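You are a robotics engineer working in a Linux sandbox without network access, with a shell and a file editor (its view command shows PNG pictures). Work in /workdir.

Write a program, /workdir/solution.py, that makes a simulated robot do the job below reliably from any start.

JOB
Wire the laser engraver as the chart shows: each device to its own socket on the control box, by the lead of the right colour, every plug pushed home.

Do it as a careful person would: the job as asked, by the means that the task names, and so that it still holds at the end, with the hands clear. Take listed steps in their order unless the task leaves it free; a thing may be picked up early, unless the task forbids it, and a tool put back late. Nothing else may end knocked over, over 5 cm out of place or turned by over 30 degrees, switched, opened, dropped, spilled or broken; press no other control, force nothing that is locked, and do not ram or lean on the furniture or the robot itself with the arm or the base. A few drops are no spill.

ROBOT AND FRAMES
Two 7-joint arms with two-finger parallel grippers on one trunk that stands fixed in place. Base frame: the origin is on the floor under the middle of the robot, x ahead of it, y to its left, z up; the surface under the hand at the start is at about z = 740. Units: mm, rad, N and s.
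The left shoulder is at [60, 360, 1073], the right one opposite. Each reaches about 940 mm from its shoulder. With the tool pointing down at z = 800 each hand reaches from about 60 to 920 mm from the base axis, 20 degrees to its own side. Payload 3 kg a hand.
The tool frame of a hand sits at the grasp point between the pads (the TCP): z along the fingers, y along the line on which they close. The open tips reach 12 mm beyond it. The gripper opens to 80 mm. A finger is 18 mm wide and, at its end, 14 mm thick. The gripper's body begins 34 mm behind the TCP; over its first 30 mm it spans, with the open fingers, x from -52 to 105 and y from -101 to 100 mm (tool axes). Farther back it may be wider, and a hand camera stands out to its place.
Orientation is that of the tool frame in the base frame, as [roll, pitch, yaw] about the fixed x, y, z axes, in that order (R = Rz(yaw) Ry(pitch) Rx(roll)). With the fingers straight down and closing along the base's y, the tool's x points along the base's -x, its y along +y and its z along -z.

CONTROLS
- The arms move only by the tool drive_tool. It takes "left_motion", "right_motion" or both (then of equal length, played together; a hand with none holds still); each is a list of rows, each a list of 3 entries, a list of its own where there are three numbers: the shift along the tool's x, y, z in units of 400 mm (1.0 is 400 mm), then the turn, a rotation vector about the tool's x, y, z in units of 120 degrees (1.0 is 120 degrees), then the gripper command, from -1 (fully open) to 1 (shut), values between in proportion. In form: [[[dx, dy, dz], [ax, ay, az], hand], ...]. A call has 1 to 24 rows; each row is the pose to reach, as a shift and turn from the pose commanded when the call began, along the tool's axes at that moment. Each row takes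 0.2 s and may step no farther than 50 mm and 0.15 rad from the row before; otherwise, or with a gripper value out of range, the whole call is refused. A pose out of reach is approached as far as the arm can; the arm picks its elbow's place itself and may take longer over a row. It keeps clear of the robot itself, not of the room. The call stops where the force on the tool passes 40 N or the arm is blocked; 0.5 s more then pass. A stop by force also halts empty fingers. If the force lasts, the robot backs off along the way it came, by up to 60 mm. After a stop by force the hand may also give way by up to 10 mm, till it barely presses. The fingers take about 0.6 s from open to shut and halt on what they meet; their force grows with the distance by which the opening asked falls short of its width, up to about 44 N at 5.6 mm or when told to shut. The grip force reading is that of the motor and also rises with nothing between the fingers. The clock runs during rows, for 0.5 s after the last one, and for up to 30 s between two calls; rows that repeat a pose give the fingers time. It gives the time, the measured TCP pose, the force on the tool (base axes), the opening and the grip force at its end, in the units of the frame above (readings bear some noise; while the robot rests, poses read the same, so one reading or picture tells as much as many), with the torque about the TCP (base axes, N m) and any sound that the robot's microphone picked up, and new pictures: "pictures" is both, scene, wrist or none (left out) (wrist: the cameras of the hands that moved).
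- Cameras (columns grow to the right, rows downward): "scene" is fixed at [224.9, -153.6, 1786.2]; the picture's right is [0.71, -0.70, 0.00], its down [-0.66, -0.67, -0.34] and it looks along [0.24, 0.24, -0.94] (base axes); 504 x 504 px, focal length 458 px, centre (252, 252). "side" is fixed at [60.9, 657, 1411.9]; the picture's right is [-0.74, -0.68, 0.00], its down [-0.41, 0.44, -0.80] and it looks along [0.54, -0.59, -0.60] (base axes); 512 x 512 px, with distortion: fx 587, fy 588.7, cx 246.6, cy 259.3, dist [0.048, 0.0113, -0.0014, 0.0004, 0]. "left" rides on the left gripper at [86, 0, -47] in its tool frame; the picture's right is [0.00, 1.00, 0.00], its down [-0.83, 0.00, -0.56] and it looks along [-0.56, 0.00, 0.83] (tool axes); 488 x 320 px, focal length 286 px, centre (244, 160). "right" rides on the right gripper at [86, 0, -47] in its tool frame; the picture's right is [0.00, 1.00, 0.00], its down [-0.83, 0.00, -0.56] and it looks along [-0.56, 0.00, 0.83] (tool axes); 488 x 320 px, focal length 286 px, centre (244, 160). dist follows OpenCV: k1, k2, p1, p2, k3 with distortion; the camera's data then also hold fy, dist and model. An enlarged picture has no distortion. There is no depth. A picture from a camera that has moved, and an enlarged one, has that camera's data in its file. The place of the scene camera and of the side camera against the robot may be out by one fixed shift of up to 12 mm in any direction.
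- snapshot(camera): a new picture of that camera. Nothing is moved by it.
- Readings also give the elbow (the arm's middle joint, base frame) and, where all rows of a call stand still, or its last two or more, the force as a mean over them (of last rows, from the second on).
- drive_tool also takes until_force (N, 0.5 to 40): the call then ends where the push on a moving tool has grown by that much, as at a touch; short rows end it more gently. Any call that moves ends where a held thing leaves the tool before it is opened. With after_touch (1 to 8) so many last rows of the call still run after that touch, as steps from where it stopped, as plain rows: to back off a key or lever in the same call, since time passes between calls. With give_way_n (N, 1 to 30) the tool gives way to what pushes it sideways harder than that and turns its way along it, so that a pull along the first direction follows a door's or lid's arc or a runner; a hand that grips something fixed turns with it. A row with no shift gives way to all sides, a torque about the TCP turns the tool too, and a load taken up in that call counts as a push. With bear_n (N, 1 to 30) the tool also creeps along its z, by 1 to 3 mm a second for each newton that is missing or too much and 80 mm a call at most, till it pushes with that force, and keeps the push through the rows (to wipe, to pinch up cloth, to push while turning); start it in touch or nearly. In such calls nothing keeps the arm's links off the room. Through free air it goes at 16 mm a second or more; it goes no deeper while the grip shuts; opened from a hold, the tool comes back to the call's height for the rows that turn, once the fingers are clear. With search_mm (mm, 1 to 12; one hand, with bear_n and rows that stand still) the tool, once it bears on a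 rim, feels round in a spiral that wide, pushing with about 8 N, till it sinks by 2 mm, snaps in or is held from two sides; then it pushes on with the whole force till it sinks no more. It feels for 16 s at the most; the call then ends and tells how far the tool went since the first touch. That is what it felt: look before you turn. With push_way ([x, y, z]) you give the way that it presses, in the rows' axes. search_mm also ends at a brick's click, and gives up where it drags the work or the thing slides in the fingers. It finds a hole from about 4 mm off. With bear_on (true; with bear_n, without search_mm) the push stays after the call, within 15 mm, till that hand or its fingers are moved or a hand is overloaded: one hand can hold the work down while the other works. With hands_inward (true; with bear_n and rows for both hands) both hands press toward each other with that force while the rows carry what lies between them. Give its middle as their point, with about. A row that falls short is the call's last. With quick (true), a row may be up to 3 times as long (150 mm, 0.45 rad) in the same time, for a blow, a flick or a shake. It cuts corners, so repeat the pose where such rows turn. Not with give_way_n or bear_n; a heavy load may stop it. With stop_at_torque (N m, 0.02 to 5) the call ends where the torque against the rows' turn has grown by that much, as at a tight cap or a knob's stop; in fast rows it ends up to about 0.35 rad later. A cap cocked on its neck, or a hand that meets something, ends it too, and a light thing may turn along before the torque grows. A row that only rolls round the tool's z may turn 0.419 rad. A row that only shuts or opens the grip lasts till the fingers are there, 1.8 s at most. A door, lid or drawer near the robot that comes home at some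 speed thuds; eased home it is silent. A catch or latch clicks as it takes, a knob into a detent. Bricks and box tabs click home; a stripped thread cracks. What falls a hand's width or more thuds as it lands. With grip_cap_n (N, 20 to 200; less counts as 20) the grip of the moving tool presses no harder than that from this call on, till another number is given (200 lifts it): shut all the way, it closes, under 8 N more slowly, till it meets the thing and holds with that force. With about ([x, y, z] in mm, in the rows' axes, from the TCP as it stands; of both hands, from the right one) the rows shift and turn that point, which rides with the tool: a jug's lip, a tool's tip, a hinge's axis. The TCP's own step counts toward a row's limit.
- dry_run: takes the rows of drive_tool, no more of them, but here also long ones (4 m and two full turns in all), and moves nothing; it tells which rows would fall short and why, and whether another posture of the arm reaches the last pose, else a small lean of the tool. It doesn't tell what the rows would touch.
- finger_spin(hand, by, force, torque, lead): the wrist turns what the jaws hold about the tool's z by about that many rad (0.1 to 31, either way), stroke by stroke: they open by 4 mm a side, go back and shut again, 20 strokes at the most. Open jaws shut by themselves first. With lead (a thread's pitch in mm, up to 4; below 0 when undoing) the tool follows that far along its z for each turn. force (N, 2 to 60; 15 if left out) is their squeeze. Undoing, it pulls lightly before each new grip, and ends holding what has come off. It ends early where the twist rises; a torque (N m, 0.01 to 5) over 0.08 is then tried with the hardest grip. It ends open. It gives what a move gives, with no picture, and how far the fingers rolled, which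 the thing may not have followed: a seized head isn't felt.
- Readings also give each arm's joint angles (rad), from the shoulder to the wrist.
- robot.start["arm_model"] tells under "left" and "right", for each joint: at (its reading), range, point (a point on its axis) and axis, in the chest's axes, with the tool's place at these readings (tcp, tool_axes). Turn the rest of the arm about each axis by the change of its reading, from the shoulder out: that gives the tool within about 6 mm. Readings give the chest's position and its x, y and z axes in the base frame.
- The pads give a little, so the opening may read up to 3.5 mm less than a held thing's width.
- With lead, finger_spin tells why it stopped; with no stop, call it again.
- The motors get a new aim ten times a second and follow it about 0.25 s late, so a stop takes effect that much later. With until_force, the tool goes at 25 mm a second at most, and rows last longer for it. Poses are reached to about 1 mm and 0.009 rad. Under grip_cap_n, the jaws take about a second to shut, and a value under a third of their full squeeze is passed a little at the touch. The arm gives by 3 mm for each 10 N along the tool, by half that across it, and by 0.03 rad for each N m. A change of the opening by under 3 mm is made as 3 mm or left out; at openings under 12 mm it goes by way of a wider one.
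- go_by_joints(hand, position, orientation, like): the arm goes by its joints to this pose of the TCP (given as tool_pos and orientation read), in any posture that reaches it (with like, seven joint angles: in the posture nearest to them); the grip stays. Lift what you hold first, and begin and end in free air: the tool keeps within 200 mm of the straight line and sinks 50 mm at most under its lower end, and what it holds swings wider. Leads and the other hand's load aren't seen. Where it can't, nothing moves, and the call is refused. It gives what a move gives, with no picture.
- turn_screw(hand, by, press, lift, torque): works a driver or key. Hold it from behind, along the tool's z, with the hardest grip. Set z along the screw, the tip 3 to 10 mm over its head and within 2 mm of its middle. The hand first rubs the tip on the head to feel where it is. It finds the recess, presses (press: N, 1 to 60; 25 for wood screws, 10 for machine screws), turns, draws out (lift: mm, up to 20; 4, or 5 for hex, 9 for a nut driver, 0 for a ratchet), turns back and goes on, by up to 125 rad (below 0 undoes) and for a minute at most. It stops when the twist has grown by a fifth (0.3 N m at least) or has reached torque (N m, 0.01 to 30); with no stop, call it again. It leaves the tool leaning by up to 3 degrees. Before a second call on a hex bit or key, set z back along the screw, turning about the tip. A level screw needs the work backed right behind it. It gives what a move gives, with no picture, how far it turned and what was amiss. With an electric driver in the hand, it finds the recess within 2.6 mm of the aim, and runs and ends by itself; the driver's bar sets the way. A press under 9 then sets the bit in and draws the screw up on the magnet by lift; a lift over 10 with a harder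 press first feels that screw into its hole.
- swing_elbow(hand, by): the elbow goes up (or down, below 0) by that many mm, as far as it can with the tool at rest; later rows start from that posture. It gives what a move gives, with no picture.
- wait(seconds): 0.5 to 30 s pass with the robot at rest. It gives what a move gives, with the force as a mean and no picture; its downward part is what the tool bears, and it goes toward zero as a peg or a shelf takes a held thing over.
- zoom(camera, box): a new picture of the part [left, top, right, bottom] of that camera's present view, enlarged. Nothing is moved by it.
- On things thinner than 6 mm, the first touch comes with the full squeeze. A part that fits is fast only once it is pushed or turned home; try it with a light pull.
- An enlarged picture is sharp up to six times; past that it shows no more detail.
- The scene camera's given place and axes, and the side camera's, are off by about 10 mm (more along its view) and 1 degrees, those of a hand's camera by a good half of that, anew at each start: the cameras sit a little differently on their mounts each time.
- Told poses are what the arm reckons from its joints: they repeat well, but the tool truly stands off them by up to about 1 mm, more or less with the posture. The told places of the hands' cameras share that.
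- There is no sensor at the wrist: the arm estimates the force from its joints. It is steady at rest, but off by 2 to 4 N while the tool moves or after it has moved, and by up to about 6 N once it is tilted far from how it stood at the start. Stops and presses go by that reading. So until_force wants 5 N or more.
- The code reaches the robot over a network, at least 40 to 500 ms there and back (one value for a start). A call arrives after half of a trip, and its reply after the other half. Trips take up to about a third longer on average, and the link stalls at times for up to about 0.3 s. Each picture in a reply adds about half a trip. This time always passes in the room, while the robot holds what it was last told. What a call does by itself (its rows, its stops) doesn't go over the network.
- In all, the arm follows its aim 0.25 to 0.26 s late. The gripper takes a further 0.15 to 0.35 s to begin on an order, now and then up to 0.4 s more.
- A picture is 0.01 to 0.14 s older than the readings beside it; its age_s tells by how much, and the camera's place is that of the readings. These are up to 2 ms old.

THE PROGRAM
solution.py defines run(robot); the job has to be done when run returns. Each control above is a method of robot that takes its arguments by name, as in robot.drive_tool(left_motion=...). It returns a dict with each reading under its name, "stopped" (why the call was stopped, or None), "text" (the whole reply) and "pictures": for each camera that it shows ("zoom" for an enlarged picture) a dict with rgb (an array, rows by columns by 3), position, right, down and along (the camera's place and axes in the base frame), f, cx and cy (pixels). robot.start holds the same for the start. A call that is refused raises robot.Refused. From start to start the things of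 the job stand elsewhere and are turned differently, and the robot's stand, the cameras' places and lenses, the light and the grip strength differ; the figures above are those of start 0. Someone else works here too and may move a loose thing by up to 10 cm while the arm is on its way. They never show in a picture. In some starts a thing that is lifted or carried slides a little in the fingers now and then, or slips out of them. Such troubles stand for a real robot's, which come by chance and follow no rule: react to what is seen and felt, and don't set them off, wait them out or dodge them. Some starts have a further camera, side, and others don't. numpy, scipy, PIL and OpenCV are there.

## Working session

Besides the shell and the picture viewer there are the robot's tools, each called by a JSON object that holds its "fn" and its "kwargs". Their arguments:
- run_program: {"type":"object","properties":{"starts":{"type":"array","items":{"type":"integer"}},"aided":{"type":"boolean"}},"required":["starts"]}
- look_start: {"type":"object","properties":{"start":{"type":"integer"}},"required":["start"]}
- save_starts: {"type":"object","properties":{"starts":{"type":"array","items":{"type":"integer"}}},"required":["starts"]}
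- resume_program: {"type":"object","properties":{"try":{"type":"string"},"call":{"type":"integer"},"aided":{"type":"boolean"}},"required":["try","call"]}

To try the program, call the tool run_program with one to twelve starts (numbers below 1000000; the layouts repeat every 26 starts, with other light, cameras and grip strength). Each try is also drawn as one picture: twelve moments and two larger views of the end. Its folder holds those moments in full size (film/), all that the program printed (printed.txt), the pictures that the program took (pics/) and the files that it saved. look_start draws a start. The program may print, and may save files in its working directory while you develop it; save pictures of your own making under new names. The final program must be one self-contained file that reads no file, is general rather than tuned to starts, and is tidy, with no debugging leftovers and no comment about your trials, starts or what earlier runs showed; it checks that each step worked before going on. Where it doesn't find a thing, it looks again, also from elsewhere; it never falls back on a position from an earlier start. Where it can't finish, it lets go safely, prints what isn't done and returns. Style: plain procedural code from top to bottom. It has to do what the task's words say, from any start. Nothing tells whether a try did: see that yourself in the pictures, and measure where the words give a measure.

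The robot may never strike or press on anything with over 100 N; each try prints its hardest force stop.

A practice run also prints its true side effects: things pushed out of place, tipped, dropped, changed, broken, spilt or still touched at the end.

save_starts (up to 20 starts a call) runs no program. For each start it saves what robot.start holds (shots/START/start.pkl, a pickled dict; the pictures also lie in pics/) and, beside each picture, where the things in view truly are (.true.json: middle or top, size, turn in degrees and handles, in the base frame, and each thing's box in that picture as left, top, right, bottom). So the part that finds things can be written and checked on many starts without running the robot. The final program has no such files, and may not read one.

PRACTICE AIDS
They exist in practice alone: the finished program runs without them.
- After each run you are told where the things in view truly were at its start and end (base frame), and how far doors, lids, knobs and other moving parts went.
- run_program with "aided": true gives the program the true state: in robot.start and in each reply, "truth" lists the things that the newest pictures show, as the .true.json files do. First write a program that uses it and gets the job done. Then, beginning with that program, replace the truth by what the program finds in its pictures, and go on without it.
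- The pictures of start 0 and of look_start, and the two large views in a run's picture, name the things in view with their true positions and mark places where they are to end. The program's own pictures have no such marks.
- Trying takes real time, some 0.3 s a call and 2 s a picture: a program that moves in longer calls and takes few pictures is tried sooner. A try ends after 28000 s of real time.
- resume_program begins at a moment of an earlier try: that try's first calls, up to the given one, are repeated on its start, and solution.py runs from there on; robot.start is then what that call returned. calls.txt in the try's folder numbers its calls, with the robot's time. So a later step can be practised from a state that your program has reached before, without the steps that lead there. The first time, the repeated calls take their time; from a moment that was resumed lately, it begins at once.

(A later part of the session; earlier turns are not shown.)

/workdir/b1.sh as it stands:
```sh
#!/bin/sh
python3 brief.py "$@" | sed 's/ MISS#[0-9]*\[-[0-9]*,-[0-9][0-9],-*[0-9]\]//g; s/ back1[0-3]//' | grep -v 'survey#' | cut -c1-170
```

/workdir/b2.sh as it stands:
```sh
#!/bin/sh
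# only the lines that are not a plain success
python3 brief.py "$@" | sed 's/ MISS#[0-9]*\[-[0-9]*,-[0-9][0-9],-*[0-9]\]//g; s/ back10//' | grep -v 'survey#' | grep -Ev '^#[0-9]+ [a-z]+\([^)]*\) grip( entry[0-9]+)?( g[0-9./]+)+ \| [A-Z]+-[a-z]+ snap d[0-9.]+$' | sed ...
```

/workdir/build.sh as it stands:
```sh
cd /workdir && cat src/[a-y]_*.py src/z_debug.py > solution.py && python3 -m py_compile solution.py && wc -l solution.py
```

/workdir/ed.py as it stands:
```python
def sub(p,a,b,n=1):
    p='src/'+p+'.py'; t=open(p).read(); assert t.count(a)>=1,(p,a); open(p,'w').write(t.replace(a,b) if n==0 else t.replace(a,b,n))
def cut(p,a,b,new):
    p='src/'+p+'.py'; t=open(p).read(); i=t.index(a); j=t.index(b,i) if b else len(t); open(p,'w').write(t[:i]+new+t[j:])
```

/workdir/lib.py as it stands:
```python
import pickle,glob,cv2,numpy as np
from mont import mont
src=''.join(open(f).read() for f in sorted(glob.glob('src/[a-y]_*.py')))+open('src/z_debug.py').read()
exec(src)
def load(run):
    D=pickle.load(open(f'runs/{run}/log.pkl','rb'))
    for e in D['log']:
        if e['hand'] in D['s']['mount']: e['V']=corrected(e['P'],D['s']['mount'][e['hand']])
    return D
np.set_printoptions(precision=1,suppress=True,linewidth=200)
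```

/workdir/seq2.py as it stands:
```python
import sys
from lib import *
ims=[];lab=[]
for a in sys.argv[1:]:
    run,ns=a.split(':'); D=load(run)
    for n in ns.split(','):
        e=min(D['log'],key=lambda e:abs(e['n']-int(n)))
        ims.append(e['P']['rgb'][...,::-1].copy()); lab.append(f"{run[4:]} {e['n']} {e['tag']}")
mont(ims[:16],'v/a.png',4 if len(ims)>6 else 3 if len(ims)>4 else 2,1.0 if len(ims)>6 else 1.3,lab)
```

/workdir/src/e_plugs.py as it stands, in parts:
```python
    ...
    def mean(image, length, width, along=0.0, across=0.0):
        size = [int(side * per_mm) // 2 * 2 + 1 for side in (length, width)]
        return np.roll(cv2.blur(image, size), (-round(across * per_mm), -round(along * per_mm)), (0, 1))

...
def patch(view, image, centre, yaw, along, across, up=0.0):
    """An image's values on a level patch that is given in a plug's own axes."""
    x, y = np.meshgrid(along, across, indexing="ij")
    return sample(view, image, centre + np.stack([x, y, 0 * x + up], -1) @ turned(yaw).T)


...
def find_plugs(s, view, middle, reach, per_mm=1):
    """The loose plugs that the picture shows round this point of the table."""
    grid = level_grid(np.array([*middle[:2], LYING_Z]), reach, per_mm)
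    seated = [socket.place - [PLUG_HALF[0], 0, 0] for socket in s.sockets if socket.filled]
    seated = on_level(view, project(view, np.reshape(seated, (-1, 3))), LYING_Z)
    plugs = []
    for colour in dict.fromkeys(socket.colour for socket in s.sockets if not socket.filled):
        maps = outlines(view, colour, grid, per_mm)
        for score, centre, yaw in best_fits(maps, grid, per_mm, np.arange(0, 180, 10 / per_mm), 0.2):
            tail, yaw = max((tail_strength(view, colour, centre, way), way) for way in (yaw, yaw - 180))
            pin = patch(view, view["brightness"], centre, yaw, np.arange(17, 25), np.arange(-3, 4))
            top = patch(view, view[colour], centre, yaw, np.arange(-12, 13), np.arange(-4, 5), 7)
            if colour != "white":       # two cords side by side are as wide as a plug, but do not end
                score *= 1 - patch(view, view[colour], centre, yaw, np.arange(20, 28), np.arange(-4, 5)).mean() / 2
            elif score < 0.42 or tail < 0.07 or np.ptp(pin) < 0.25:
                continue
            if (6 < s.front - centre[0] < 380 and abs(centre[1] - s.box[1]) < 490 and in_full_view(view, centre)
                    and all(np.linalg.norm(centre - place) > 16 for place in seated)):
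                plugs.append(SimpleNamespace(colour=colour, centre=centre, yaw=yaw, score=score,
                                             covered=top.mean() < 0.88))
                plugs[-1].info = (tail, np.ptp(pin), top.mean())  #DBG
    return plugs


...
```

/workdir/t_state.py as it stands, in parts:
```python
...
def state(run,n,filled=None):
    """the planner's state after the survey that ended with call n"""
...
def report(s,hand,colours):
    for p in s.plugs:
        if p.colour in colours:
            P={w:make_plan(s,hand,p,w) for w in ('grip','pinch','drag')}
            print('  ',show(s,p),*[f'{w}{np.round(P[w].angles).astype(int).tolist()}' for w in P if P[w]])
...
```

View /workdir/v/a.png

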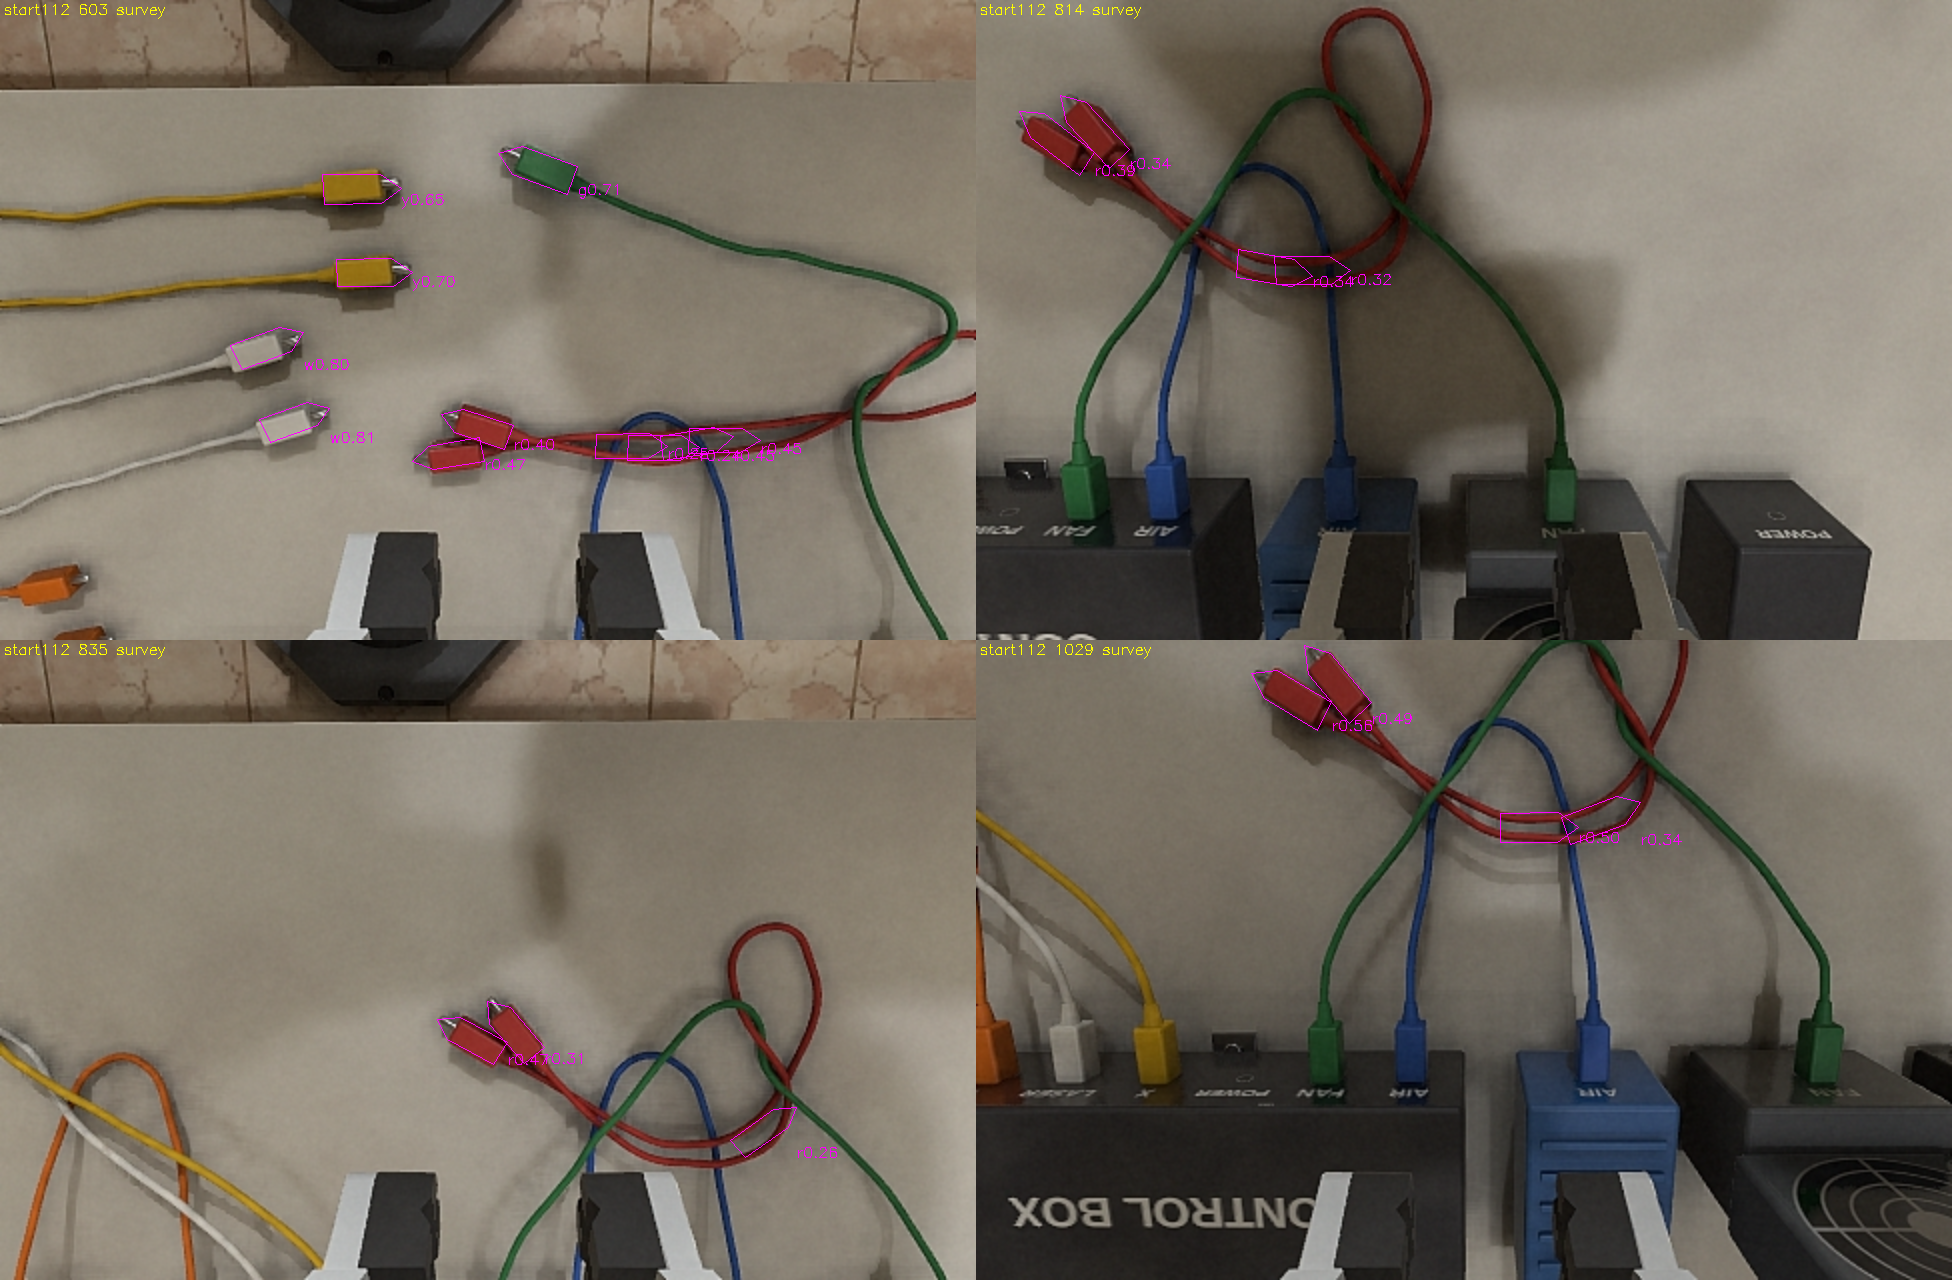

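```bash
cd /workdir && python3 - <<'EOF'
from ed import *
sub('e_plugs','''                score *= 1 - patch(view, view[colour], centre, yaw, np.arange(20, 28), np.arange(-4, 5)).mean() / 2
''','''                beyond = patch(view, view[colour], centre, yaw, np.arange(24, 34), np.arange(-6, 7))
                score *= 1 - 0.45 * beyond.max(1).mean()
''')
EOF
sh build.sh; python3 - <<'EOF'
from t_state import *
for n in (603,826,849,888,968,1029):
    s,hand=state('046_start112',n); print(n); report(s,hand,'red')
EOF
sed -i 's/\[:16\]/[:8]/' t_det2.py; python3 t_det2.py $(ls runs | grep ^045) | cut -c1-100; sed -n 203,210p runs/046_start112/joints.txt | cut -c1-250;  sed -n 442,449p runs/046_start105/joints.txt | cut -c1-250
```

```text
1104 solution.py
603
   red(150,38,-80d,0.68) pinch[10, 0] drag[-80, 0]
   red(166,53,-110d,0.55) drag[70, 0]
826
   red(179,50,-120d,0.57) pinch[-30, 0] drag[60, 0]
   red(183,70,-140d,0.49) pinch[-50, 0] drag[40, 0]
849
   red(178,51,-120d,0.54) pinch[-30, 0] drag[60, 0]
   red(183,71,-140d,0.44) pinch[-50, 0] drag[40, 0]
888
   red(178,51,-120d,0.56) pinch[-30, 0] drag[60, 0]
   red(184,71,-140d,0.45) pinch[-50, 0] drag[40, 0]
968
   red(178,49,-120d,0.52) pinch[-30, 0] drag[60, 0]
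   red(182,69,-140d,0.43) pinch[-50, 0] drag[40, 0]
1029
   red(177,49,-120d,0.54) pinch[-30, 0] drag[60, 0]
   red(182,69,-140d,0.50) pinch[-50, 0] drag[40, 0]
old 271 258 1.65 3.81 [0.49, 0.61, 0.69] 14 [('start100', 266, 'white', 0.45), ('start100', 306, 'wh
new 271 258 1.66 3.92 [0.48, 0.61, 0.69] 14 [('start100', 266, 'white', 0.45), ('start100', 306, 'wh
317 l [538, 173, 760] [-85, 0, 0] q[-0.4, 0.7, 0.7, 2.2, -0.9, 0.5, -0.5] e[311, 413, 1274] F[-2, 1, -1] g36.9  
318 l [539, 173, 760] [-85, 0, 0] q[-0.4, 0.7, 0.7, 2.2, -0.9, 0.5, -0.5] e[312, 413, 1274] F[-2, 1, 0] g27.4  
319 l [538, 174, 780] [-85, 0, 0] q[-0.5, 0.6, 0.7, 2.3, -0.9, 0.5, -0.5] e[300, 415, 1288] F[0, 0, -2] g27.4  
320 l [504, 201, 782] [-85, 0, 0] q[-0.5, 0.6, 0.8, 2.4, -0.9, 0.5, -0.5] e[279, 425, 1306] F[0, 0, 0] g27.4  
321 l [504, 201, 782] [-85, 0, 0] q[-0.5, 0.6, 0.8, 2.4, -0.9, 0.5, -0.5] e[280, 424, 1306] F[0, 1, 0] g27.4  
322 l [504, 202, 760] [-85, 0, 0] q[-0.5, 0.6, 0.7, 2.4, -1.0, 0.5, -0.4] e[294, 423, 1292] F[-2, 0, 1] g37.2  stopped in row 3 (left hand): the force on the tool passed its limit a
323 l [504, 201, 759] [-85, 0, 0] q[-0.5, 0.6, 0.7, 2.4, -1.0, 0.5, -0.4] e[295, 423, 1291] F[-3, 0, 1] g47.1  
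324 l [504, 201, 810] [-85, 0, 0] q[-0.6, 0.5, 0.8, 2.4, -0.8, 0.5, -0.6] e[259, 422, 1324] F[0, 1, 0] g47.1  
563 l [420, 479, 1049] [0, 0, 0] q[-0.1, -0.5, -0.2, 2.6, -0.1, 1.0, -0.2] e[-23, 361, 1389] F[0, -1, 1] g24.1  
564 r [724, 91, 873] [-1, 12, -1] q[0.6, 1.0, -0.0, 1.1, -0.2, 0.9, 0.7] e[309, -178, 1180] F[2, 1, 1] g24.1  
565 r [740, 90, 792] [-1, 12, -1] q[0.6, 1.2, -0.0, 0.9, -0.2, 0.9, 0.7] e[325, -173, 1111] F[1, 0, -1] g24.1  
566 r [740, 90, 791] [0, 12, -1] q[0.6, 1.2, -0.0, 0.9, -0.2, 0.9, 0.7] e[325, -172, 1110] F[-2, -1, 0] g13.5  
567 r [740, 90, 791] [0, 12, -1] q[0.6, 1.2, -0.0, 0.9, -0.2, 0.9, 0.7] e[325, -172, 1110] F[-2, -1, 0] g13.2  
568 r [740, 91, 790] [-1, 12, -2] q[0.6, 1.2, -0.0, 0.9, -0.1, 0.9, 0.7] e[325, -172, 1103] F[0, 0, 0] g13.2  stopped in row 7 (right hand): the force on the tool passed its limit 
569 r [740, 91, 790] [0, 12, -1] q[0.6, 1.2, -0.0, 0.9, -0.1, 0.9, 0.7] e[325, -172, 1105] F[1, 0, 0] g24.1  
570 r [729, 90, 839] [0, 12, -1] q[0.6, 1.1, -0.0, 1.0, -0.2, 0.9, 0.7] e[316, -175, 1155] F[2, 0, -1] g24.1  
```

{"fn": "run_program", "kwargs": {"starts": [118,120,121,123,124,138,140,131,143,133,135,137], "aided": true}}

```text
start 118: the program ran to its end; ended at 1204 s after 457 calls; force stops 0; side effects: none; picture: runs/047_start118/film.png
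truly, at the start (base frame, mm): blue lead middle [658.0, 308.0, 743.0]; blue plug middle [632.0, 213.0, 747.0], turned -130.0 degrees; blue plug middle [595.0, 233.0, 747.0], turned -122.0 degrees; green lead middle [432.0, 284.0, 743.0]; green plug middle [471.0, 162.0, 747.0], turned -118.0 degrees; green plug middle [430.0, 156.0, 747.0], turned -118.0 degrees; red lead middle [545.0, 255.0, 742.0]; red plug middle [592.0, 100.0, 747.0], turned 108.0 degrees; red plug middle [550.0, 97.0, 747.0], turned 136.0 degrees; yellow lead middle [347.0, -65.0, 675.0]; yellow plug middle [451.0, 19.0, 748.0], turned -139.0 degrees; yellow plug middle [429.0, 50.0, 748.0], turned -127.0 degrees; white lead middle [467.0, -182.0, 742.0]; white plug middle [555.0, -82.0, 747.0], turned -66.0 degrees; white plug middle [519.0, -60.0, 747.0], turned -136.0 degrees; orange lead middle [583.0, -102.0, 743.0]
truly, at the end (base frame, mm): blue lead middle [608.0, 252.0, 761.0]; blue plug middle [701.0, 295.0, 780.0], turned 130.0 degrees; blue plug middle [701.0, 210.0, 780.0], turned -146.0 degrees; green lead middle [589.0, 286.0, 762.0]; green plug middle [701.0, 400.0, 780.0], turned 125.0 degrees; green plug middle [701.0, 170.0, 780.0], turned -128.0 degrees; red lead middle [583.0, 319.0, 767.0]; red plug middle [701.0, 505.0, 780.0], turned -110.0 degrees; red plug middle [701.0, 130.0, 780.0], turned 69.0 degrees; yellow lead middle [578.0, -125.0, 769.0]; yellow plug middle [701.0, -335.0, 830.0], turned -53.0 degrees; yellow plug middle [701.0, 90.0, 780.0], turned -84.0 degrees; white lead middle [593.0, -83.0, 773.0]; white plug middle [701.0, -205.0, 830.0], turned -22.0 degrees; white plug middle [701.0, 50.0, 780.0], turned -95.0 degrees; orange lead middle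 [610.0, -45.0, 761.0]
All twelve plugs are home.

start 120: the program ran to its end; ended at 1108 s after 479 calls; force stops 0; side effects: none; picture: runs/047_start120/film.png
truly, at the start (base frame, mm): blue lead middle [640.0, 277.0, 743.0]; blue plug middle [657.0, 181.0, 747.0], turned -104.0 degrees; blue plug middle [615.0, 182.0, 747.0], turned -96.0 degrees; green lead middle [373.0, 219.0, 738.0]; green plug middle [459.0, 125.0, 747.0], turned -140.0 degrees; green plug middle [423.0, 102.0, 747.0], turned -81.0 degrees; red lead middle [537.0, 214.0, 742.0]; red plug middle [609.0, 71.0, 747.0], turned -84.0 degrees; red plug middle [569.0, 57.0, 747.0], turned -122.0 degrees; yellow lead middle [422.0, -243.0, 742.0]; yellow plug middle [451.0, -72.0, 747.0], turned -131.0 degrees; yellow plug middle [409.0, -70.0, 747.0], turned -124.0 degrees; white lead middle [552.0, -87.0, 742.0]; white plug middle [498.0, 35.0, 747.0], turned 141.0 degrees; white plug middle [463.0, 12.0, 747.0], turned -100.0 degrees; orange lead middle [639.0, -188.0, 743.0]
truly, at the end (base frame, mm): blue lead middle [608.0, 201.0, 761.0]; blue plug middle [701.0, 245.0, 780.0], turned 13.0 degrees; blue plug middle [701.0, 160.0, 780.0], turned -106.0 degrees; green lead middle [590.0, 236.0, 760.0]; green plug middle [701.0, 350.0, 780.0], turned 112.0 degrees; green plug middle [701.0, 120.0, 780.0], turned -162.0 degrees; red lead middle [579.0, 267.0, 755.0]; red plug middle [701.0, 455.0, 780.0], turned 120.0 degrees; red plug middle [701.0, 80.0, 780.0], turned -155.0 degrees; yellow lead middle [578.0, -175.0, 770.0]; yellow plug middle [701.0, -385.0, 830.0], turned 47.0 degrees; yellow plug middle [701.0, 40.0, 780.0], turned -67.0 degrees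; white lead middle [594.0, -133.0, 772.0]; white plug middle [701.0, -255.0, 830.0], turned -34.0 degrees; white plug middle [701.0, 0.0, 780.0], turned -109.0 degrees; orange lead middle [608.0, -84.0, 761.0]
All twelve plugs are home.

start 121: the program ran to its end; ended at 1185 s after 521 calls; force stops 0; side effects: none; picture: runs/047_start121/film.png
truly, at the start (base frame, mm): blue lead middle [729.0, 286.0, 744.0]; blue plug middle [710.0, 190.0, 747.0], turned 29.0 degrees; blue plug middle [695.0, 199.0, 747.0], turned 173.0 degrees; green lead middle [495.0, 374.0, 743.0]; green plug middle [531.0, 252.0, 747.0], turned -119.0 degrees; green plug middle [489.0, 247.0, 747.0], turned -119.0 degrees; red lead middle [658.0, 266.0, 743.0]; red plug middle [591.0, 125.0, 747.0], turned 153.0 degrees; red plug middle [554.0, 141.0, 747.0], turned 70.0 degrees; yellow lead middle [515.0, -88.0, 742.0]; yellow plug middle [507.0, 85.0, 747.0], turned -139.0 degrees; yellow plug middle [466.0, 78.0, 747.0], turned -130.0 degrees; white lead middle [623.0, -139.0, 743.0]; white plug middle [591.0, -10.0, 748.0], turned -64.0 degrees; white plug middle [551.0, -27.0, 747.0], turned -30.0 degrees; orange lead middle [640.0, -18.0, 743.0]
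truly, at the end (base frame, mm): blue lead middle [659.0, 254.0, 759.0]; blue plug middle [751.0, 295.0, 780.0], turned 130.0 degrees; blue plug middle [751.0, 210.0, 780.0], turned -166.0 degrees; green lead middle [639.0, 293.0, 766.0]; green plug middle [751.0, 400.0, 780.0], turned -172.0 degrees; green plug middle [751.0, 170.0, 780.0], turned -103.0 degrees; red lead middle [650.0, 320.0, 766.0]; red plug middle [751.0, 505.0, 780.0], turned -90.0 degrees; red plug middle [751.0, 130.0, 780.0], turned 34.0 degrees; yellow lead middle [626.0, -126.0, 782.0]; yellow plug middle [751.0, -335.0, 830.0], turned 51.0 degrees; yellow plug middle [751.0, 90.0, 780.0], turned 108.0 degrees; white lead middle [641.0, -86.0, 779.0]; white plug middle [751.0, -205.0, 830.0], turned 54.0 degrees; white plug middle [751.0, 50.0, 780.0], turned -90.0 degrees; orange lead middle [658.0, -33.0, 761.0]
All twelve plugs are home.

start 123: the program ran to its end; ended at 1025 s after 445 calls; force stops 0; side effects: none; picture: runs/047_start123/film.png
truly, at the start (base frame, mm): blue lead middle [552.0, 191.0, 743.0]; blue plug middle [573.0, 95.0, 747.0], turned -102.0 degrees; blue plug middle [531.0, 95.0, 747.0], turned -94.0 degrees; green lead middle [368.0, 365.0, 743.0]; green plug middle [407.0, 243.0, 747.0], turned -118.0 degrees; green plug middle [365.0, 238.0, 747.0], turned -118.0 degrees; red lead middle [549.0, 368.0, 742.0]; red plug middle [489.0, 219.0, 747.0], turned -132.0 degrees; red plug middle [453.0, 239.0, 747.0], turned -170.0 degrees; yellow lead middle [294.0, -70.0, 668.0]; yellow plug middle [395.0, 12.0, 748.0], turned -139.0 degrees; yellow plug middle [372.0, 42.0, 748.0], turned -128.0 degrees; white lead middle [460.0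, -75.0, 742.0]; white plug middle [497.0, 53.0, 747.0], turned -130.0 degrees; white plug middle [455.0, 58.0, 747.0], turned -105.0 degrees; orange lead middle [555.0, -133.0, 743.0]
truly, at the end (base frame, mm): blue lead middle [558.0, 251.0, 761.0]; blue plug middle [651.0, 295.0, 780.0], turned -120.0 degrees; blue plug middle [651.0, 210.0, 780.0], turned -172.0 degrees; green lead middle [540.0, 285.0, 761.0]; green plug middle [651.0, 400.0, 780.0], turned 93.0 degrees; green plug middle [651.0, 170.0, 780.0], turned 114.0 degrees; red lead middle [551.0, 330.0, 766.0]; red plug middle [651.0, 505.0, 780.0], turned 107.0 degrees; red plug middle [651.0, 130.0, 780.0], turned 26.0 degrees; yellow lead middle [528.0, -124.0, 770.0]; yellow plug middle [651.0, -335.0, 830.0], turned -32.0 degrees; yellow plug middle [651.0, 90.0, 780.0], turned -82.0 degrees; white lead middle [543.0, -82.0, 774.0]; white plug middle [651.0, -205.0, 830.0], turned -44.0 degrees; white plug middle [651.0, 50.0, 780.0], turned -84.0 degrees; orange lead middle [558.0, -34.0, 761.0]
All twelve plugs are home.

start 124: the program ran to its end; ended at 1096 s after 464 calls; force stops 0; side effects: none; picture: runs/047_start124/film.png
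truly, at the start (base frame, mm): blue lead middle [621.0, 197.0, 743.0]; blue plug middle [643.0, 101.0, 747.0], turned -101.0 degrees; blue plug middle [601.0, 101.0, 747.0], turned -96.0 degrees; green lead middle [431.0, 283.0, 743.0]; green plug middle [477.0, 164.0, 747.0], turned -114.0 degrees; green plug middle [436.0, 155.0, 747.0], turned -114.0 degrees; red lead middle [569.0, 241.0, 742.0]; red plug middle [538.0, 83.0, 747.0], turned -120.0 degrees; red plug middle [498.0, 97.0, 747.0], turned -161.0 degrees; yellow lead middle [409.0, -99.0, 742.0]; yellow plug middle [453.0, 68.0, 747.0], turned -123.0 degrees; yellow plug middle [411.0, 74.0, 747.0], turned -165.0 degrees; white lead middle [475.0, -171.0, 742.0]; white plug middle [540.0, -55.0, 747.0], turned -144.0 degrees; white plug middle [501.0, -40.0, 747.0], turned -119.0 degrees; orange lead middle [680.0, -203.0, 743.0]
truly, at the end (base frame, mm): blue lead middle [608.0, 199.0, 761.0]; blue plug middle [701.0, 244.0, 780.0], turned 103.0 degrees; blue plug middle [701.0, 160.0, 780.0], turned 96.0 degrees; green lead middle [590.0, 234.0, 762.0]; green plug middle [701.0, 350.0, 780.0], turned 103.0 degrees; green plug middle [701.0, 120.0, 780.0], turned -65.0 degrees; red lead middle [597.0, 275.0, 772.0]; red plug middle [701.0, 455.0, 780.0], turned 157.0 degrees; red plug middle [701.0, 80.0, 780.0], turned 50.0 degrees; yellow lead middle [576.0, -178.0, 775.0]; yellow plug middle [701.0, -385.0, 830.0], turned -36.0 degrees; yellow plug middle [701.0, 40.0, 780.0], turned -91.0 degrees; white lead middle [592.0, -133.0, 775.0]; white plug middle [701.0, -255.0, 830.0], turned -57.0 degrees; white plug middle [700.0, 0.0, 781.0], turned -154.0 degrees; orange lead middle [608.0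, -84.0, 761.0]
All twelve plugs are home.

start 138: the program ran to its end; ended at 1474 s after 581 calls; force stops 0; side effects: none; picture: runs/047_start138/film.png
truly, at the start (base frame, mm): blue lead middle [601.0, 258.0, 743.0]; blue plug middle [671.0, 189.0, 747.0], turned -77.0 degrees; blue plug middle [635.0, 166.0, 747.0], turned -55.0 degrees; green lead middle [490.0, 301.0, 744.0]; green plug middle [458.0, 177.0, 747.0], turned -40.0 degrees; green plug middle [419.0, 194.0, 747.0], turned 129.0 degrees; red lead middle [519.0, 348.0, 743.0]; red plug middle [540.0, 190.0, 747.0], turned 89.0 degrees; red plug middle [509.0, 191.0, 747.0], turned -98.0 degrees; yellow lead middle [463.0, -69.0, 742.0]; yellow plug middle [469.0, 103.0, 747.0], turned -123.0 degrees; yellow plug middle [427.0, 100.0, 747.0], turned -116.0 degrees; white lead middle [567.0, -75.0, 742.0]; white plug middle [550.0, 57.0, 747.0], turned -107.0 degrees; white plug middle [510.0, 46.0, 747.0], turned -81.0 degrees; orange lead middle [687.0, -176.0, 743.0]
truly, at the end (base frame, mm): blue lead middle [608.0, 251.0, 761.0]; blue plug middle [701.0, 295.0, 780.0], turned 57.0 degrees; blue plug middle [701.0, 210.0, 780.0], turned -98.0 degrees; green lead middle [601.0, 296.0, 773.0]; green plug middle [701.0, 400.0, 780.0], turned 76.0 degrees; green plug middle [701.0, 170.0, 780.0], turned -90.0 degrees; red lead middle [607.0, 324.0, 768.0]; red plug middle [701.0, 505.0, 780.0], turned 115.0 degrees; red plug middle [701.0, 130.0, 780.0], turned -162.0 degrees; yellow lead middle [576.0, -128.0, 774.0]; yellow plug middle [701.0, -335.0, 830.0], turned 39.0 degrees; yellow plug middle [701.0, 90.0, 780.0], turned -90.0 degrees; white lead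 middle [614.0, -82.0, 781.0]; white plug middle [701.0, -205.0, 830.0], turned 136.0 degrees; white plug middle [701.0, 50.0, 780.0], turned 108.0 degrees; orange lead middle [608.0, -34.0, 761.0]
All twelve plugs are home.

start 140: the program ran to its end; ended at 2770 s after 1528 calls; force stops 1, the hardest at 40 N; side effects: none; picture: runs/047_start140/film.png
truly, at the start (base frame, mm): blue lead middle [731.0, 199.0, 743.0]; blue plug middle [726.0, 100.0, 747.0], turned 96.0 degrees; blue plug middle [686.0, 113.0, 747.0], turned -171.0 degrees; green lead middle [467.0, 314.0, 743.0]; green plug middle [504.0, 191.0, 747.0], turned -119.0 degrees; green plug middle [462.0, 186.0, 747.0], turned -119.0 degrees; red lead middle [651.0, 199.0, 742.0]; red plug middle [609.0, 44.0, 747.0], turned -126.0 degrees; red plug middle [570.0, 61.0, 747.0], turned -164.0 degrees; yellow lead middle [527.0, -160.0, 742.0]; yellow plug middle [515.0, 12.0, 747.0], turned -133.0 degrees; yellow plug middle [474.0, 4.0, 747.0], turned -131.0 degrees; white lead middle [597.0, -196.0, 743.0]; white plug middle [590.0, -63.0, 747.0], turned 3.0 degrees; white plug middle [549.0, -72.0, 747.0], turned 11.0 degrees; orange lead middle [648.0, -203.0, 744.0]
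truly, at the end (base frame, mm): blue lead middle [657.0, 200.0, 763.0]; blue plug middle [751.0, 245.0, 781.0], turned -2.0 degrees; blue plug middle [750.0, 160.0, 781.0], turned -50.0 degrees; green lead middle [639.0, 234.0, 762.0]; green plug middle [750.0, 350.0, 780.0], turned 33.0 degrees; green plug middle [751.0, 120.0, 780.0], turned 26.0 degrees; red lead middle [648.0, 273.0, 769.0]; red plug middle [750.0, 455.0, 780.0], turned 19.0 degrees; red plug middle [750.0, 80.0, 781.0], turned 140.0 degrees; yellow lead middle [627.0, -177.0, 784.0]; yellow plug middle [751.0, -385.0, 830.0], turned 33.0 degrees; yellow plug middle [750.0, 40.0, 781.0], turned 25.0 degrees; white lead middle [686.0, -127.0, 780.0]; white plug middle [749.0, -254.0, 830.0], turned 79.0 degrees; white plug middle [750.0, 0.0, 780.0], turned -91.0 degrees; orange lead middle [675.0, -72.0, 792.0]
Not done: no plug in Y on the device

start 131: the program ran to its end; ended at 1145 s after 496 calls; force stops 0; side effects: none; picture: runs/047_start131/film.png
truly, at the start (base frame, mm): blue lead middle [624.0, 313.0, 743.0]; blue plug middle [680.0, 233.0, 747.0], turned -68.0 degrees; blue plug middle [642.0, 216.0, 747.0], turned 117.0 degrees; green lead middle [471.0, 318.0, 743.0]; green plug middle [513.0, 197.0, 747.0], turned -117.0 degrees; green plug middle [471.0, 191.0, 747.0], turned -117.0 degrees; red lead middle [664.0, 288.0, 744.0]; red plug middle [688.0, 132.0, 747.0], turned -87.0 degrees; red plug middle [646.0, 133.0, 747.0], turned -91.0 degrees; yellow lead middle [494.0, -74.0, 742.0]; yellow plug middle [512.0, 97.0, 747.0], turned -127.0 degrees; yellow plug middle [470.0, 97.0, 747.0], turned -120.0 degrees; white lead middle [634.0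, -1.0, 747.0]; white plug middle [599.0, 125.0, 747.0], turned 137.0 degrees; white plug middle [561.0, 109.0, 747.0], turned -67.0 degrees; orange lead middle [604.0, -72.0, 743.0]
truly, at the end (base frame, mm): blue lead middle [658.0, 254.0, 761.0]; blue plug middle [751.0, 295.0, 780.0], turned -98.0 degrees; blue plug middle [751.0, 210.0, 780.0], turned 144.0 degrees; green lead middle [640.0, 287.0, 760.0]; green plug middle [751.0, 400.0, 780.0], turned 108.0 degrees; green plug middle [751.0, 170.0, 780.0], turned 147.0 degrees; red lead middle [626.0, 315.0, 754.0]; red plug middle [751.0, 505.0, 780.0], turned 93.0 degrees; red plug middle [751.0, 130.0, 780.0], turned 148.0 degrees; yellow lead middle [627.0, -127.0, 782.0]; yellow plug middle [751.0, -335.0, 830.0], turned -5.0 degrees; yellow plug middle [751.0, 90.0, 780.0], turned 93.0 degrees; white lead middle [684.0, -75.0, 776.0]; white plug middle [751.0, -205.0, 830.0], turned -58.0 degrees; white plug middle [751.0, 50.0, 780.0], turned 102.0 degrees; orange lead middle [661.0, -54.0, 782.0]
All twelve plugs are home.

start 143: the program ran to its end; ended at 1200 s after 490 calls; force stops 0; side effects: none; picture: runs/047_start143/film.png
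truly, at the start (base frame, mm): blue lead middle [731.0, 233.0, 743.0]; blue plug middle [717.0, 134.0, 747.0], turned 78.0 degrees; blue plug middle [679.0, 152.0, 747.0], turned -149.0 degrees; green lead middle [433.0, 138.0, 741.0]; green plug middle [511.0, 37.0, 747.0], turned -157.0 degrees; green plug middle [474.0, 17.0, 747.0], turned -122.0 degrees; red lead middle [608.0, 164.0, 742.0]; red plug middle [599.0, 1.0, 747.0], turned 84.0 degrees; red plug middle [561.0, 19.0, 747.0], turned -105.0 degrees; yellow lead middle [543.0, -355.0, 742.0]; yellow plug middle [520.0, -184.0, 747.0], turned -114.0 degrees; yellow plug middle [480.0, -194.0, 747.0], turned -107.0 degrees; white lead middle [636.0, -318.0, 743.0]; white plug middle [656.0, -186.0, 747.0], turned -90.0 degrees; white plug middle [615.0, -186.0, 747.0], turned -163.0 degrees; orange lead middle [659.0, -196.0, 754.0]
truly, at the end (base frame, mm): blue lead middle [659.0, 145.0, 761.0]; blue plug middle [751.0, 195.0, 780.0], turned -117.0 degrees; blue plug middle [751.0, 110.0, 780.0], turned 97.0 degrees; green lead middle [640.0, 192.0, 763.0]; green plug middle [751.0, 300.0, 780.0], turned 121.0 degrees; green plug middle [751.0, 70.0, 780.0], turned -90.0 degrees; red lead middle [646.0, 215.0, 765.0]; red plug middle [751.0, 405.0, 780.0], turned 167.0 degrees; red plug middle [751.0, 30.0, 780.0], turned 54.0 degrees; yellow lead middle [627.0, -228.0, 782.0]; yellow plug middle [751.0, -435.0, 830.0], turned -13.0 degrees; yellow plug middle [751.0, -10.0, 780.0], turned -114.0 degrees; white lead middle [642.0, -183.0, 774.0]; white plug middle [751.0, -305.0, 830.0], turned -44.0 degrees; white plug middle [751.0, -50.0, 780.0], turned -101.0 degrees; orange lead middle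 [666.0, -141.0, 776.0]
All twelve plugs are home.

start 133: the program ran to its end; ended at 1144 s after 498 calls; force stops 0; side effects: none; picture: runs/047_start133/film.png
truly, at the start (base frame, mm): blue lead middle [722.0, 185.0, 743.0]; blue plug middle [697.0, 90.0, 747.0], turned -129.0 degrees; blue plug middle [659.0, 110.0, 747.0], turned -122.0 degrees; green lead middle [538.0, 289.0, 743.0]; green plug middle [509.0, 164.0, 747.0], turned -2.0 degrees; green plug middle [470.0, 180.0, 747.0], turned 78.0 degrees; red lead middle [530.0, 207.0, 745.0]; red plug middle [587.0, 61.0, 747.0], turned -103.0 degrees; red plug middle [546.0, 51.0, 747.0], turned -115.0 degrees; yellow lead middle [477.0, -104.0, 742.0]; yellow plug middle [499.0, 68.0, 747.0], turned -128.0 degrees; yellow plug middle [457.0, 68.0, 747.0], turned -121.0 degrees; white lead middle [640.0, -214.0, 742.0]; white plug middle [658.0, -82.0, 747.0], turned -122.0 degrees; white plug middle [616.0, -83.0, 747.0], turned -96.0 degrees; orange lead middle [748.0, -166.0, 743.0]
truly, at the end (base frame, mm): blue lead middle [658.0, 201.0, 761.0]; blue plug middle [751.0, 245.0, 781.0], turned -28.0 degrees; blue plug middle [751.0, 160.0, 780.0], turned -97.0 degrees; green lead middle [646.0, 244.0, 773.0]; green plug middle [751.0, 350.0, 780.0], turned -127.0 degrees; green plug middle [751.0, 120.0, 780.0], turned 74.0 degrees; red lead middle [627.0, 264.0, 755.0]; red plug middle [751.0, 455.0, 780.0], turned -130.0 degrees; red plug middle [751.0, 80.0, 780.0], turned -52.0 degrees; yellow lead middle [626.0, -180.0, 774.0]; yellow plug middle [751.0, -385.0, 830.0], turned 81.0 degrees; yellow plug middle [751.0, 40.0, 780.0], turned -90.0 degrees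; white lead middle [642.0, -133.0, 774.0]; white plug middle [751.0, -255.0, 830.0], turned 21.0 degrees; white plug middle [751.0, 0.0, 780.0], turned -82.0 degrees; orange lead middle [658.0, -83.0, 761.0]
All twelve plugs are home.

start 135: the program ran to its end; ended at 1225 s after 480 calls; force stops 0; side effects: none; picture: runs/047_start135/film.png
truly, at the start (base frame, mm): blue lead middle [594.0, 119.0, 743.0]; blue plug middle [647.0, 37.0, 747.0], turned -30.0 degrees; blue plug middle [608.0, 22.0, 747.0], turned -68.0 degrees; green lead middle [485.0, 129.0, 743.0]; green plug middle [457.0, 5.0, 747.0], turned -156.0 degrees; green plug middle [418.0, 20.0, 747.0], turned -164.0 degrees; red lead middle [574.0, 111.0, 743.0]; red plug middle [594.0, -48.0, 747.0], turned -179.0 degrees; red plug middle [552.0, -49.0, 747.0], turned 171.0 degrees; yellow lead middle [490.0, -372.0, 742.0]; yellow plug middle [473.0, -200.0, 747.0], turned -108.0 degrees; yellow plug middle [432.0, -209.0, 747.0], turned -122.0 degrees; white lead middle [541.0, -309.0, 742.0]; white plug middle [556.0, -177.0, 747.0], turned -95.0 degrees; white plug middle [514.0, -178.0, 747.0], turned 66.0 degrees; orange lead middle [678.0, -256.0, 743.0]
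truly, at the end (base frame, mm): blue lead middle [613.0, 125.0, 767.0]; blue plug middle [701.0, 145.0, 780.0], turned -118.0 degrees; blue plug middle [701.0, 60.0, 780.0], turned -97.0 degrees; green lead middle [590.0, 136.0, 758.0]; green plug middle [701.0, 250.0, 780.0], turned 162.0 degrees; green plug middle [701.0, 20.0, 780.0], turned -110.0 degrees; red lead middle [621.0, 156.0, 757.0]; red plug middle [701.0, 355.0, 780.0], turned 170.0 degrees; red plug middle [701.0, -20.0, 780.0], turned 82.0 degrees; yellow lead middle [576.0, -277.0, 782.0]; yellow plug middle [700.0, -486.0, 830.0], turned 73.0 degrees; yellow plug middle [701.0, -60.0, 780.0], turned 122.0 degrees; white lead middle [591.0, -236.0, 779.0]; white plug middle [701.0, -355.0, 830.0], turned 30.0 degrees; white plug middle [701.0, -100.0, 780.0], turned -90.0 degrees; orange lead middle [608.0, -183.0, 761.0]
All twelve plugs are home.

start 137: the program ran to its end; ended at 1122 s after 480 calls; force stops 0; side effects: none; picture: runs/047_start137/film.png
truly, at the start (base frame, mm): blue lead middle [700.0, 221.0, 743.0]; blue plug middle [671.0, 127.0, 747.0], turned -132.0 degrees; blue plug middle [635.0, 148.0, 747.0], turned -124.0 degrees; green lead middle [552.0, 295.0, 745.0]; green plug middle [524.0, 178.0, 747.0], turned -118.0 degrees; green plug middle [466.0, 189.0, 747.0], turned -27.0 degrees; red lead middle [563.0, 187.0, 743.0]; red plug middle [611.0, 32.0, 747.0], turned 24.0 degrees; red plug middle [568.0, 27.0, 747.0], turned 23.0 degrees; yellow lead middle [449.0, -199.0, 742.0]; yellow plug middle [501.0, -34.0, 747.0], turned -19.0 degrees; yellow plug middle [459.0, -26.0, 747.0], turned -5.0 degrees; white lead middle [596.0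, -230.0, 742.0]; white plug middle [604.0, -97.0, 747.0], turned -118.0 degrees; white plug middle [562.0, -101.0, 747.0], turned -92.0 degrees; orange lead middle [667.0, -149.0, 743.0]
truly, at the end (base frame, mm): blue lead middle [658.0, 151.0, 760.0]; blue plug middle [751.0, 195.0, 780.0], turned -134.0 degrees; blue plug middle [751.0, 110.0, 780.0], turned -155.0 degrees; green lead middle [656.0, 202.0, 776.0]; green plug middle [751.0, 300.0, 780.0], turned -134.0 degrees; green plug middle [751.0, 70.0, 780.0], turned 53.0 degrees; red lead middle [660.0, 189.0, 758.0]; red plug middle [751.0, 405.0, 780.0], turned 159.0 degrees; red plug middle [751.0, 30.0, 780.0], turned 102.0 degrees; yellow lead middle [628.0, -224.0, 769.0]; yellow plug middle [751.0, -435.0, 830.0], turned 34.0 degrees; yellow plug middle [751.0, -10.0, 780.0], turned -85.0 degrees; white lead middle [643.0, -183.0, 774.0]; white plug middle [751.0, -305.0, 830.0], turned -1.0 degrees; white plug middle [751.0, -50.0, 780.0], turned -70.0 degrees; orange lead middle [658.0, -134.0, 761.0]
All twelve plugs are home.
```

```bash
cd /workdir && cp -r src src_047 && sh b1.sh 047_start140 | grep -v "blue\|red(\|green" | head -60; sh b2.sh 047_start138 047_start121 047_start131 047_start143 047_start133 047_start137 | cut -c1-140
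```

```text
== 047_start140
#227 white(174,-123,100d,0.82) grip g13.0/10.8 | LASER-dev snap d7.6
#254 orange(89,-201,80d,0.62) pinch STOP#258[0,0,4]
#264 orange(88,-209,90d,0.52) pinch STOP#268[0,1,4]
#276 orange(90,-210,80d,0.57) pinch no pinch 0.00
#303 orange(80,-211,70d,0.40) pinch no pinch 0.30
#330 orange(69,-213,70d,0.38) pinch no pinch 0.00
#357 orange(59,-218,60d,0.38) pinch no pinch 0.00
#384 orange(46,-236,50d,0.43) drag STOP#392[1,0,5]
#412 orange(48,-243,50d,0.42) drag STOP#416[0,0,10]
#436 orange(54,-225,60d,0.45) pinch put[-65,28]g27.4
#457 orange(109,-205,80d,0.58) grip g13.0/11.2 | Y-box snap d6.2
#496 orange(88,-210,-140d,0.13,cov) pinch hover:none hover:none hover:none
#521 orange(88,-210,-140d,0.01,cov) pinch hover:none hover:none hover:none
#546 orange(88,-210,-130d,0.01,cov) pinch hover:none hover:none hover:none
#571 orange(89,-210,-140d,-0.04,cov) pinch hover:none hover:none
#600 white(222,-133,110d,0.71) grip g13.2/10.6 OFF[-24.7, 0.8, 1.9]t98 | LASER-box None d2.0 [1.9 4.9 2.] put[18,35]g13.0
#629 white(211,-56,100d,0.80) grip g13.0/8.5F | LASER-box snap d7.9
#652 yellow(249,-49,100d,0.71) grip g13.0/10.7 | X-dev snap d6.0
#675 yellow(309,-67,110d,0.70) grip g13.0/11.1 | X-box snap d7.8
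#714 orange(105,-217,-120d,-0.15,cov) pinch hover:none hover:none hover:none
#763 orange(114,-197,-160d,0.21,cov) pinch hover:none hover:none hover:none
#788 orange(113,-198,-160d,0.15,cov) pinch hover:none hover:none hover:none
#813 orange(114,-198,-160d,0.12,cov) drag hover:none hover:none hover:none
#838 orange(112,-197,-160d,0.04,cov) pinch hover:none hover:none hover:none
#863 orange(113,-198,-160d,0.01,cov) pinch hover:none hover:none hover:none
#888 orange(113,-197,-160d,-0.04,cov) pinch hover:none hover:none hover:none
#913 orange(113,-198,-160d,-0.08,cov) pinch hover:none hover:none hover:none
#986 orange(114,-197,-150d,-0.28,cov) pinch hover:none hover:none hover:none
#1154 orange(13,-129,0d,0.70) drag
#1166 orange(12,-128,0d,0.62) drag
#1178 orange(11,-128,0d,0.61) drag STOP#1182[1,1,5]
#1190 orange(12,-128,0d,0.54) drag
#1202 orange(13,-129,0d,0.52) drag
#1246 orange(13,-127,0d,0.46) drag STOP#1250[1,1,6]
#1270 orange(12,-127,0d,0.42) drag STOP#1274[1,1,6]
#1324 orange(26,-123,-20d,0.25) drag
#1349 orange(26,-122,-20d,0.20) drag hover:none
#1398 orange(93,-124,-130d,0.32,cov) pinch hover:none hover:none
#1423 orange(92,-125,-130d,0.28,cov) pinch hover:none hover:none
#1502 orange(90,-104,-130d,0.31,cov) pinch hover:none hover:none hover:none
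== 047_start138
#64 blue(79,58,-60d,0.71) grip askew-14 g13.3/10.4 | AIR-box None d3.9 [14.7 -1.5 -1.6] push:snap
#90 blue(64,183,30d,0.61) grip askew7 g13.3/10.7 | AIR-dev snap d8.3
#113 red(206,81,-100d,0.66) pinch no pinch 15.50
#126 red(194,72,-90d,0.61) pinch put[-24,-35]g27.3
#166 red(213,39,-90d,0.73) grip g13.0/10.9 | POWER-box None d5.2 [16.7 -0.5 1.2] push:snap
#190 green(256,67,-120d,0.67) grip g13.0/11.2 | FAN-dev None d3.2 [13.8 -0.5 2.6] push:None MISS#208[14,-1,3] | FAN-dev None d0.7 [15.4 -0.8
#224 green(225,50,-100d,0.71) grip g13.6/7.3F g13.0/12.2F | FAN-dev snap d7.1
#280 orange(65,-198,100d,0.64) pinch put[-68,-21]g27.3
#322 orange(63,-186,-30d,0.61) grip askew-7 g13.0/10.8 | Y-dev snap d7.3
#345 white(158,-73,110d,0.79) grip g13.0/11.4 | LASER-dev None d3.6 [13.5 0.6 2.6] push:None | LASER-dev None d4.3 [13.9 1.9 2.5] push:None 
#379 white(132,-49,90d,0.78) grip g13.0/10.9F | LASER-dev snap d7.3
#402 white(225,-75,120d,0.73) grip no grip 0.00
again
== 047_start121

#92 blue(69,91,-100d,0.49) pinch put[-51,-28]g27.4
#171 red(210,26,-120d,0.72) pinch put[-29,7]g27.4
#188 red(186,13,-100d,0.73) grip g13.2/11.0 | POWER-dev None d3.8 [12.4 0.6 -0.2] push:snap
#334 orange(59,-182,-30d,0.68) grip askew-7 g13.0/10.7 | Y-dev snap d5.7
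#380 yellow(256,-25,100d,0.70) grip g13.2/10.6 | X-dev snap d8.0 MISS#400[0,-14,1]
again
== 047_start131

#64 blue(84,124,-70d,0.70) grip askew-21 g13.3/10.6 | AIR-dev snap d7.1
#112 red(128,28,-60d,0.67) pinch put[-61,35]g27.2
#129 red(77,25,-70d,0.69) pinch put[-42,14]g27.5
#146 red(117,42,-80d,0.62) pinch put[-3,-49]g27.5
#163 red(117,-7,-80d,0.67) grip g13.3/11.3 | POWER-dev None d2.4 [13.4 -2. -0.1] push:snap
#309 white(143,-54,80d,0.76) grip g13.3/10.7 | LASER-dev snap d7.1 MISS#329[0,-14,0]
#355 yellow(251,-13,90d,0.71) grip g13.3/10.6 | X-dev snap d7.0 MISS#375[0,-17,-1]
again
== 047_start143
#64 blue(85,144,-120d,0.65) pinch put[-34,7]g27.3
#81 blue(117,151,-120d,0.68) grip g13.0/11.4 | AIR-box None d3.2 [17.4 -1.1 -0.1] push:snap
#153 red(226,18,-90d,0.76) pinch put[35,0]g27.3
#323 white(151,-196,90d,0.84) grip entry40 g13.0/11.9 | LASER-box None d3.3 [14.3 0.6 0.1] push:snap
again
== 047_start133
#64 blue(102,48,-120d,0.71) pinch put[-24,14]g27.3
#106 blue(54,178,30d,0.68) grip askew7 g13.0/10.5 | AIR-dev snap d7.6
#245 white(149,-143,70d,0.73) pinch put[-61,14]g27.3
#266 orange(68,-142,110d,0.67) pinch put[-52,-14]g27.3
#308 orange(54,-178,-30d,0.67) grip askew-7 g13.0/11.2 | Y-dev snap d6.5
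#354 yellow(266,8,90d,0.71) grip g13.0/10.8 | X-dev None d3.3 [13.9 0. 1.8] push:snap
again
== 047_start137
#158 green(275,106,-120d,0.70) pinch put[-14,21]g27.4
#249 orange(79,-63,70d,0.68) pinch put[-42,14]g27.4
#291 orange(54,-179,-30d,0.64) grip askew-7 g13.4/10.5 | Y-dev snap d14.6
again
```

```bash
cd /workdir && python3 seq2.py 047_start140:225,229,256,278,305,359,438,459,482,498,1156,1400
```

```text
(no output)
```

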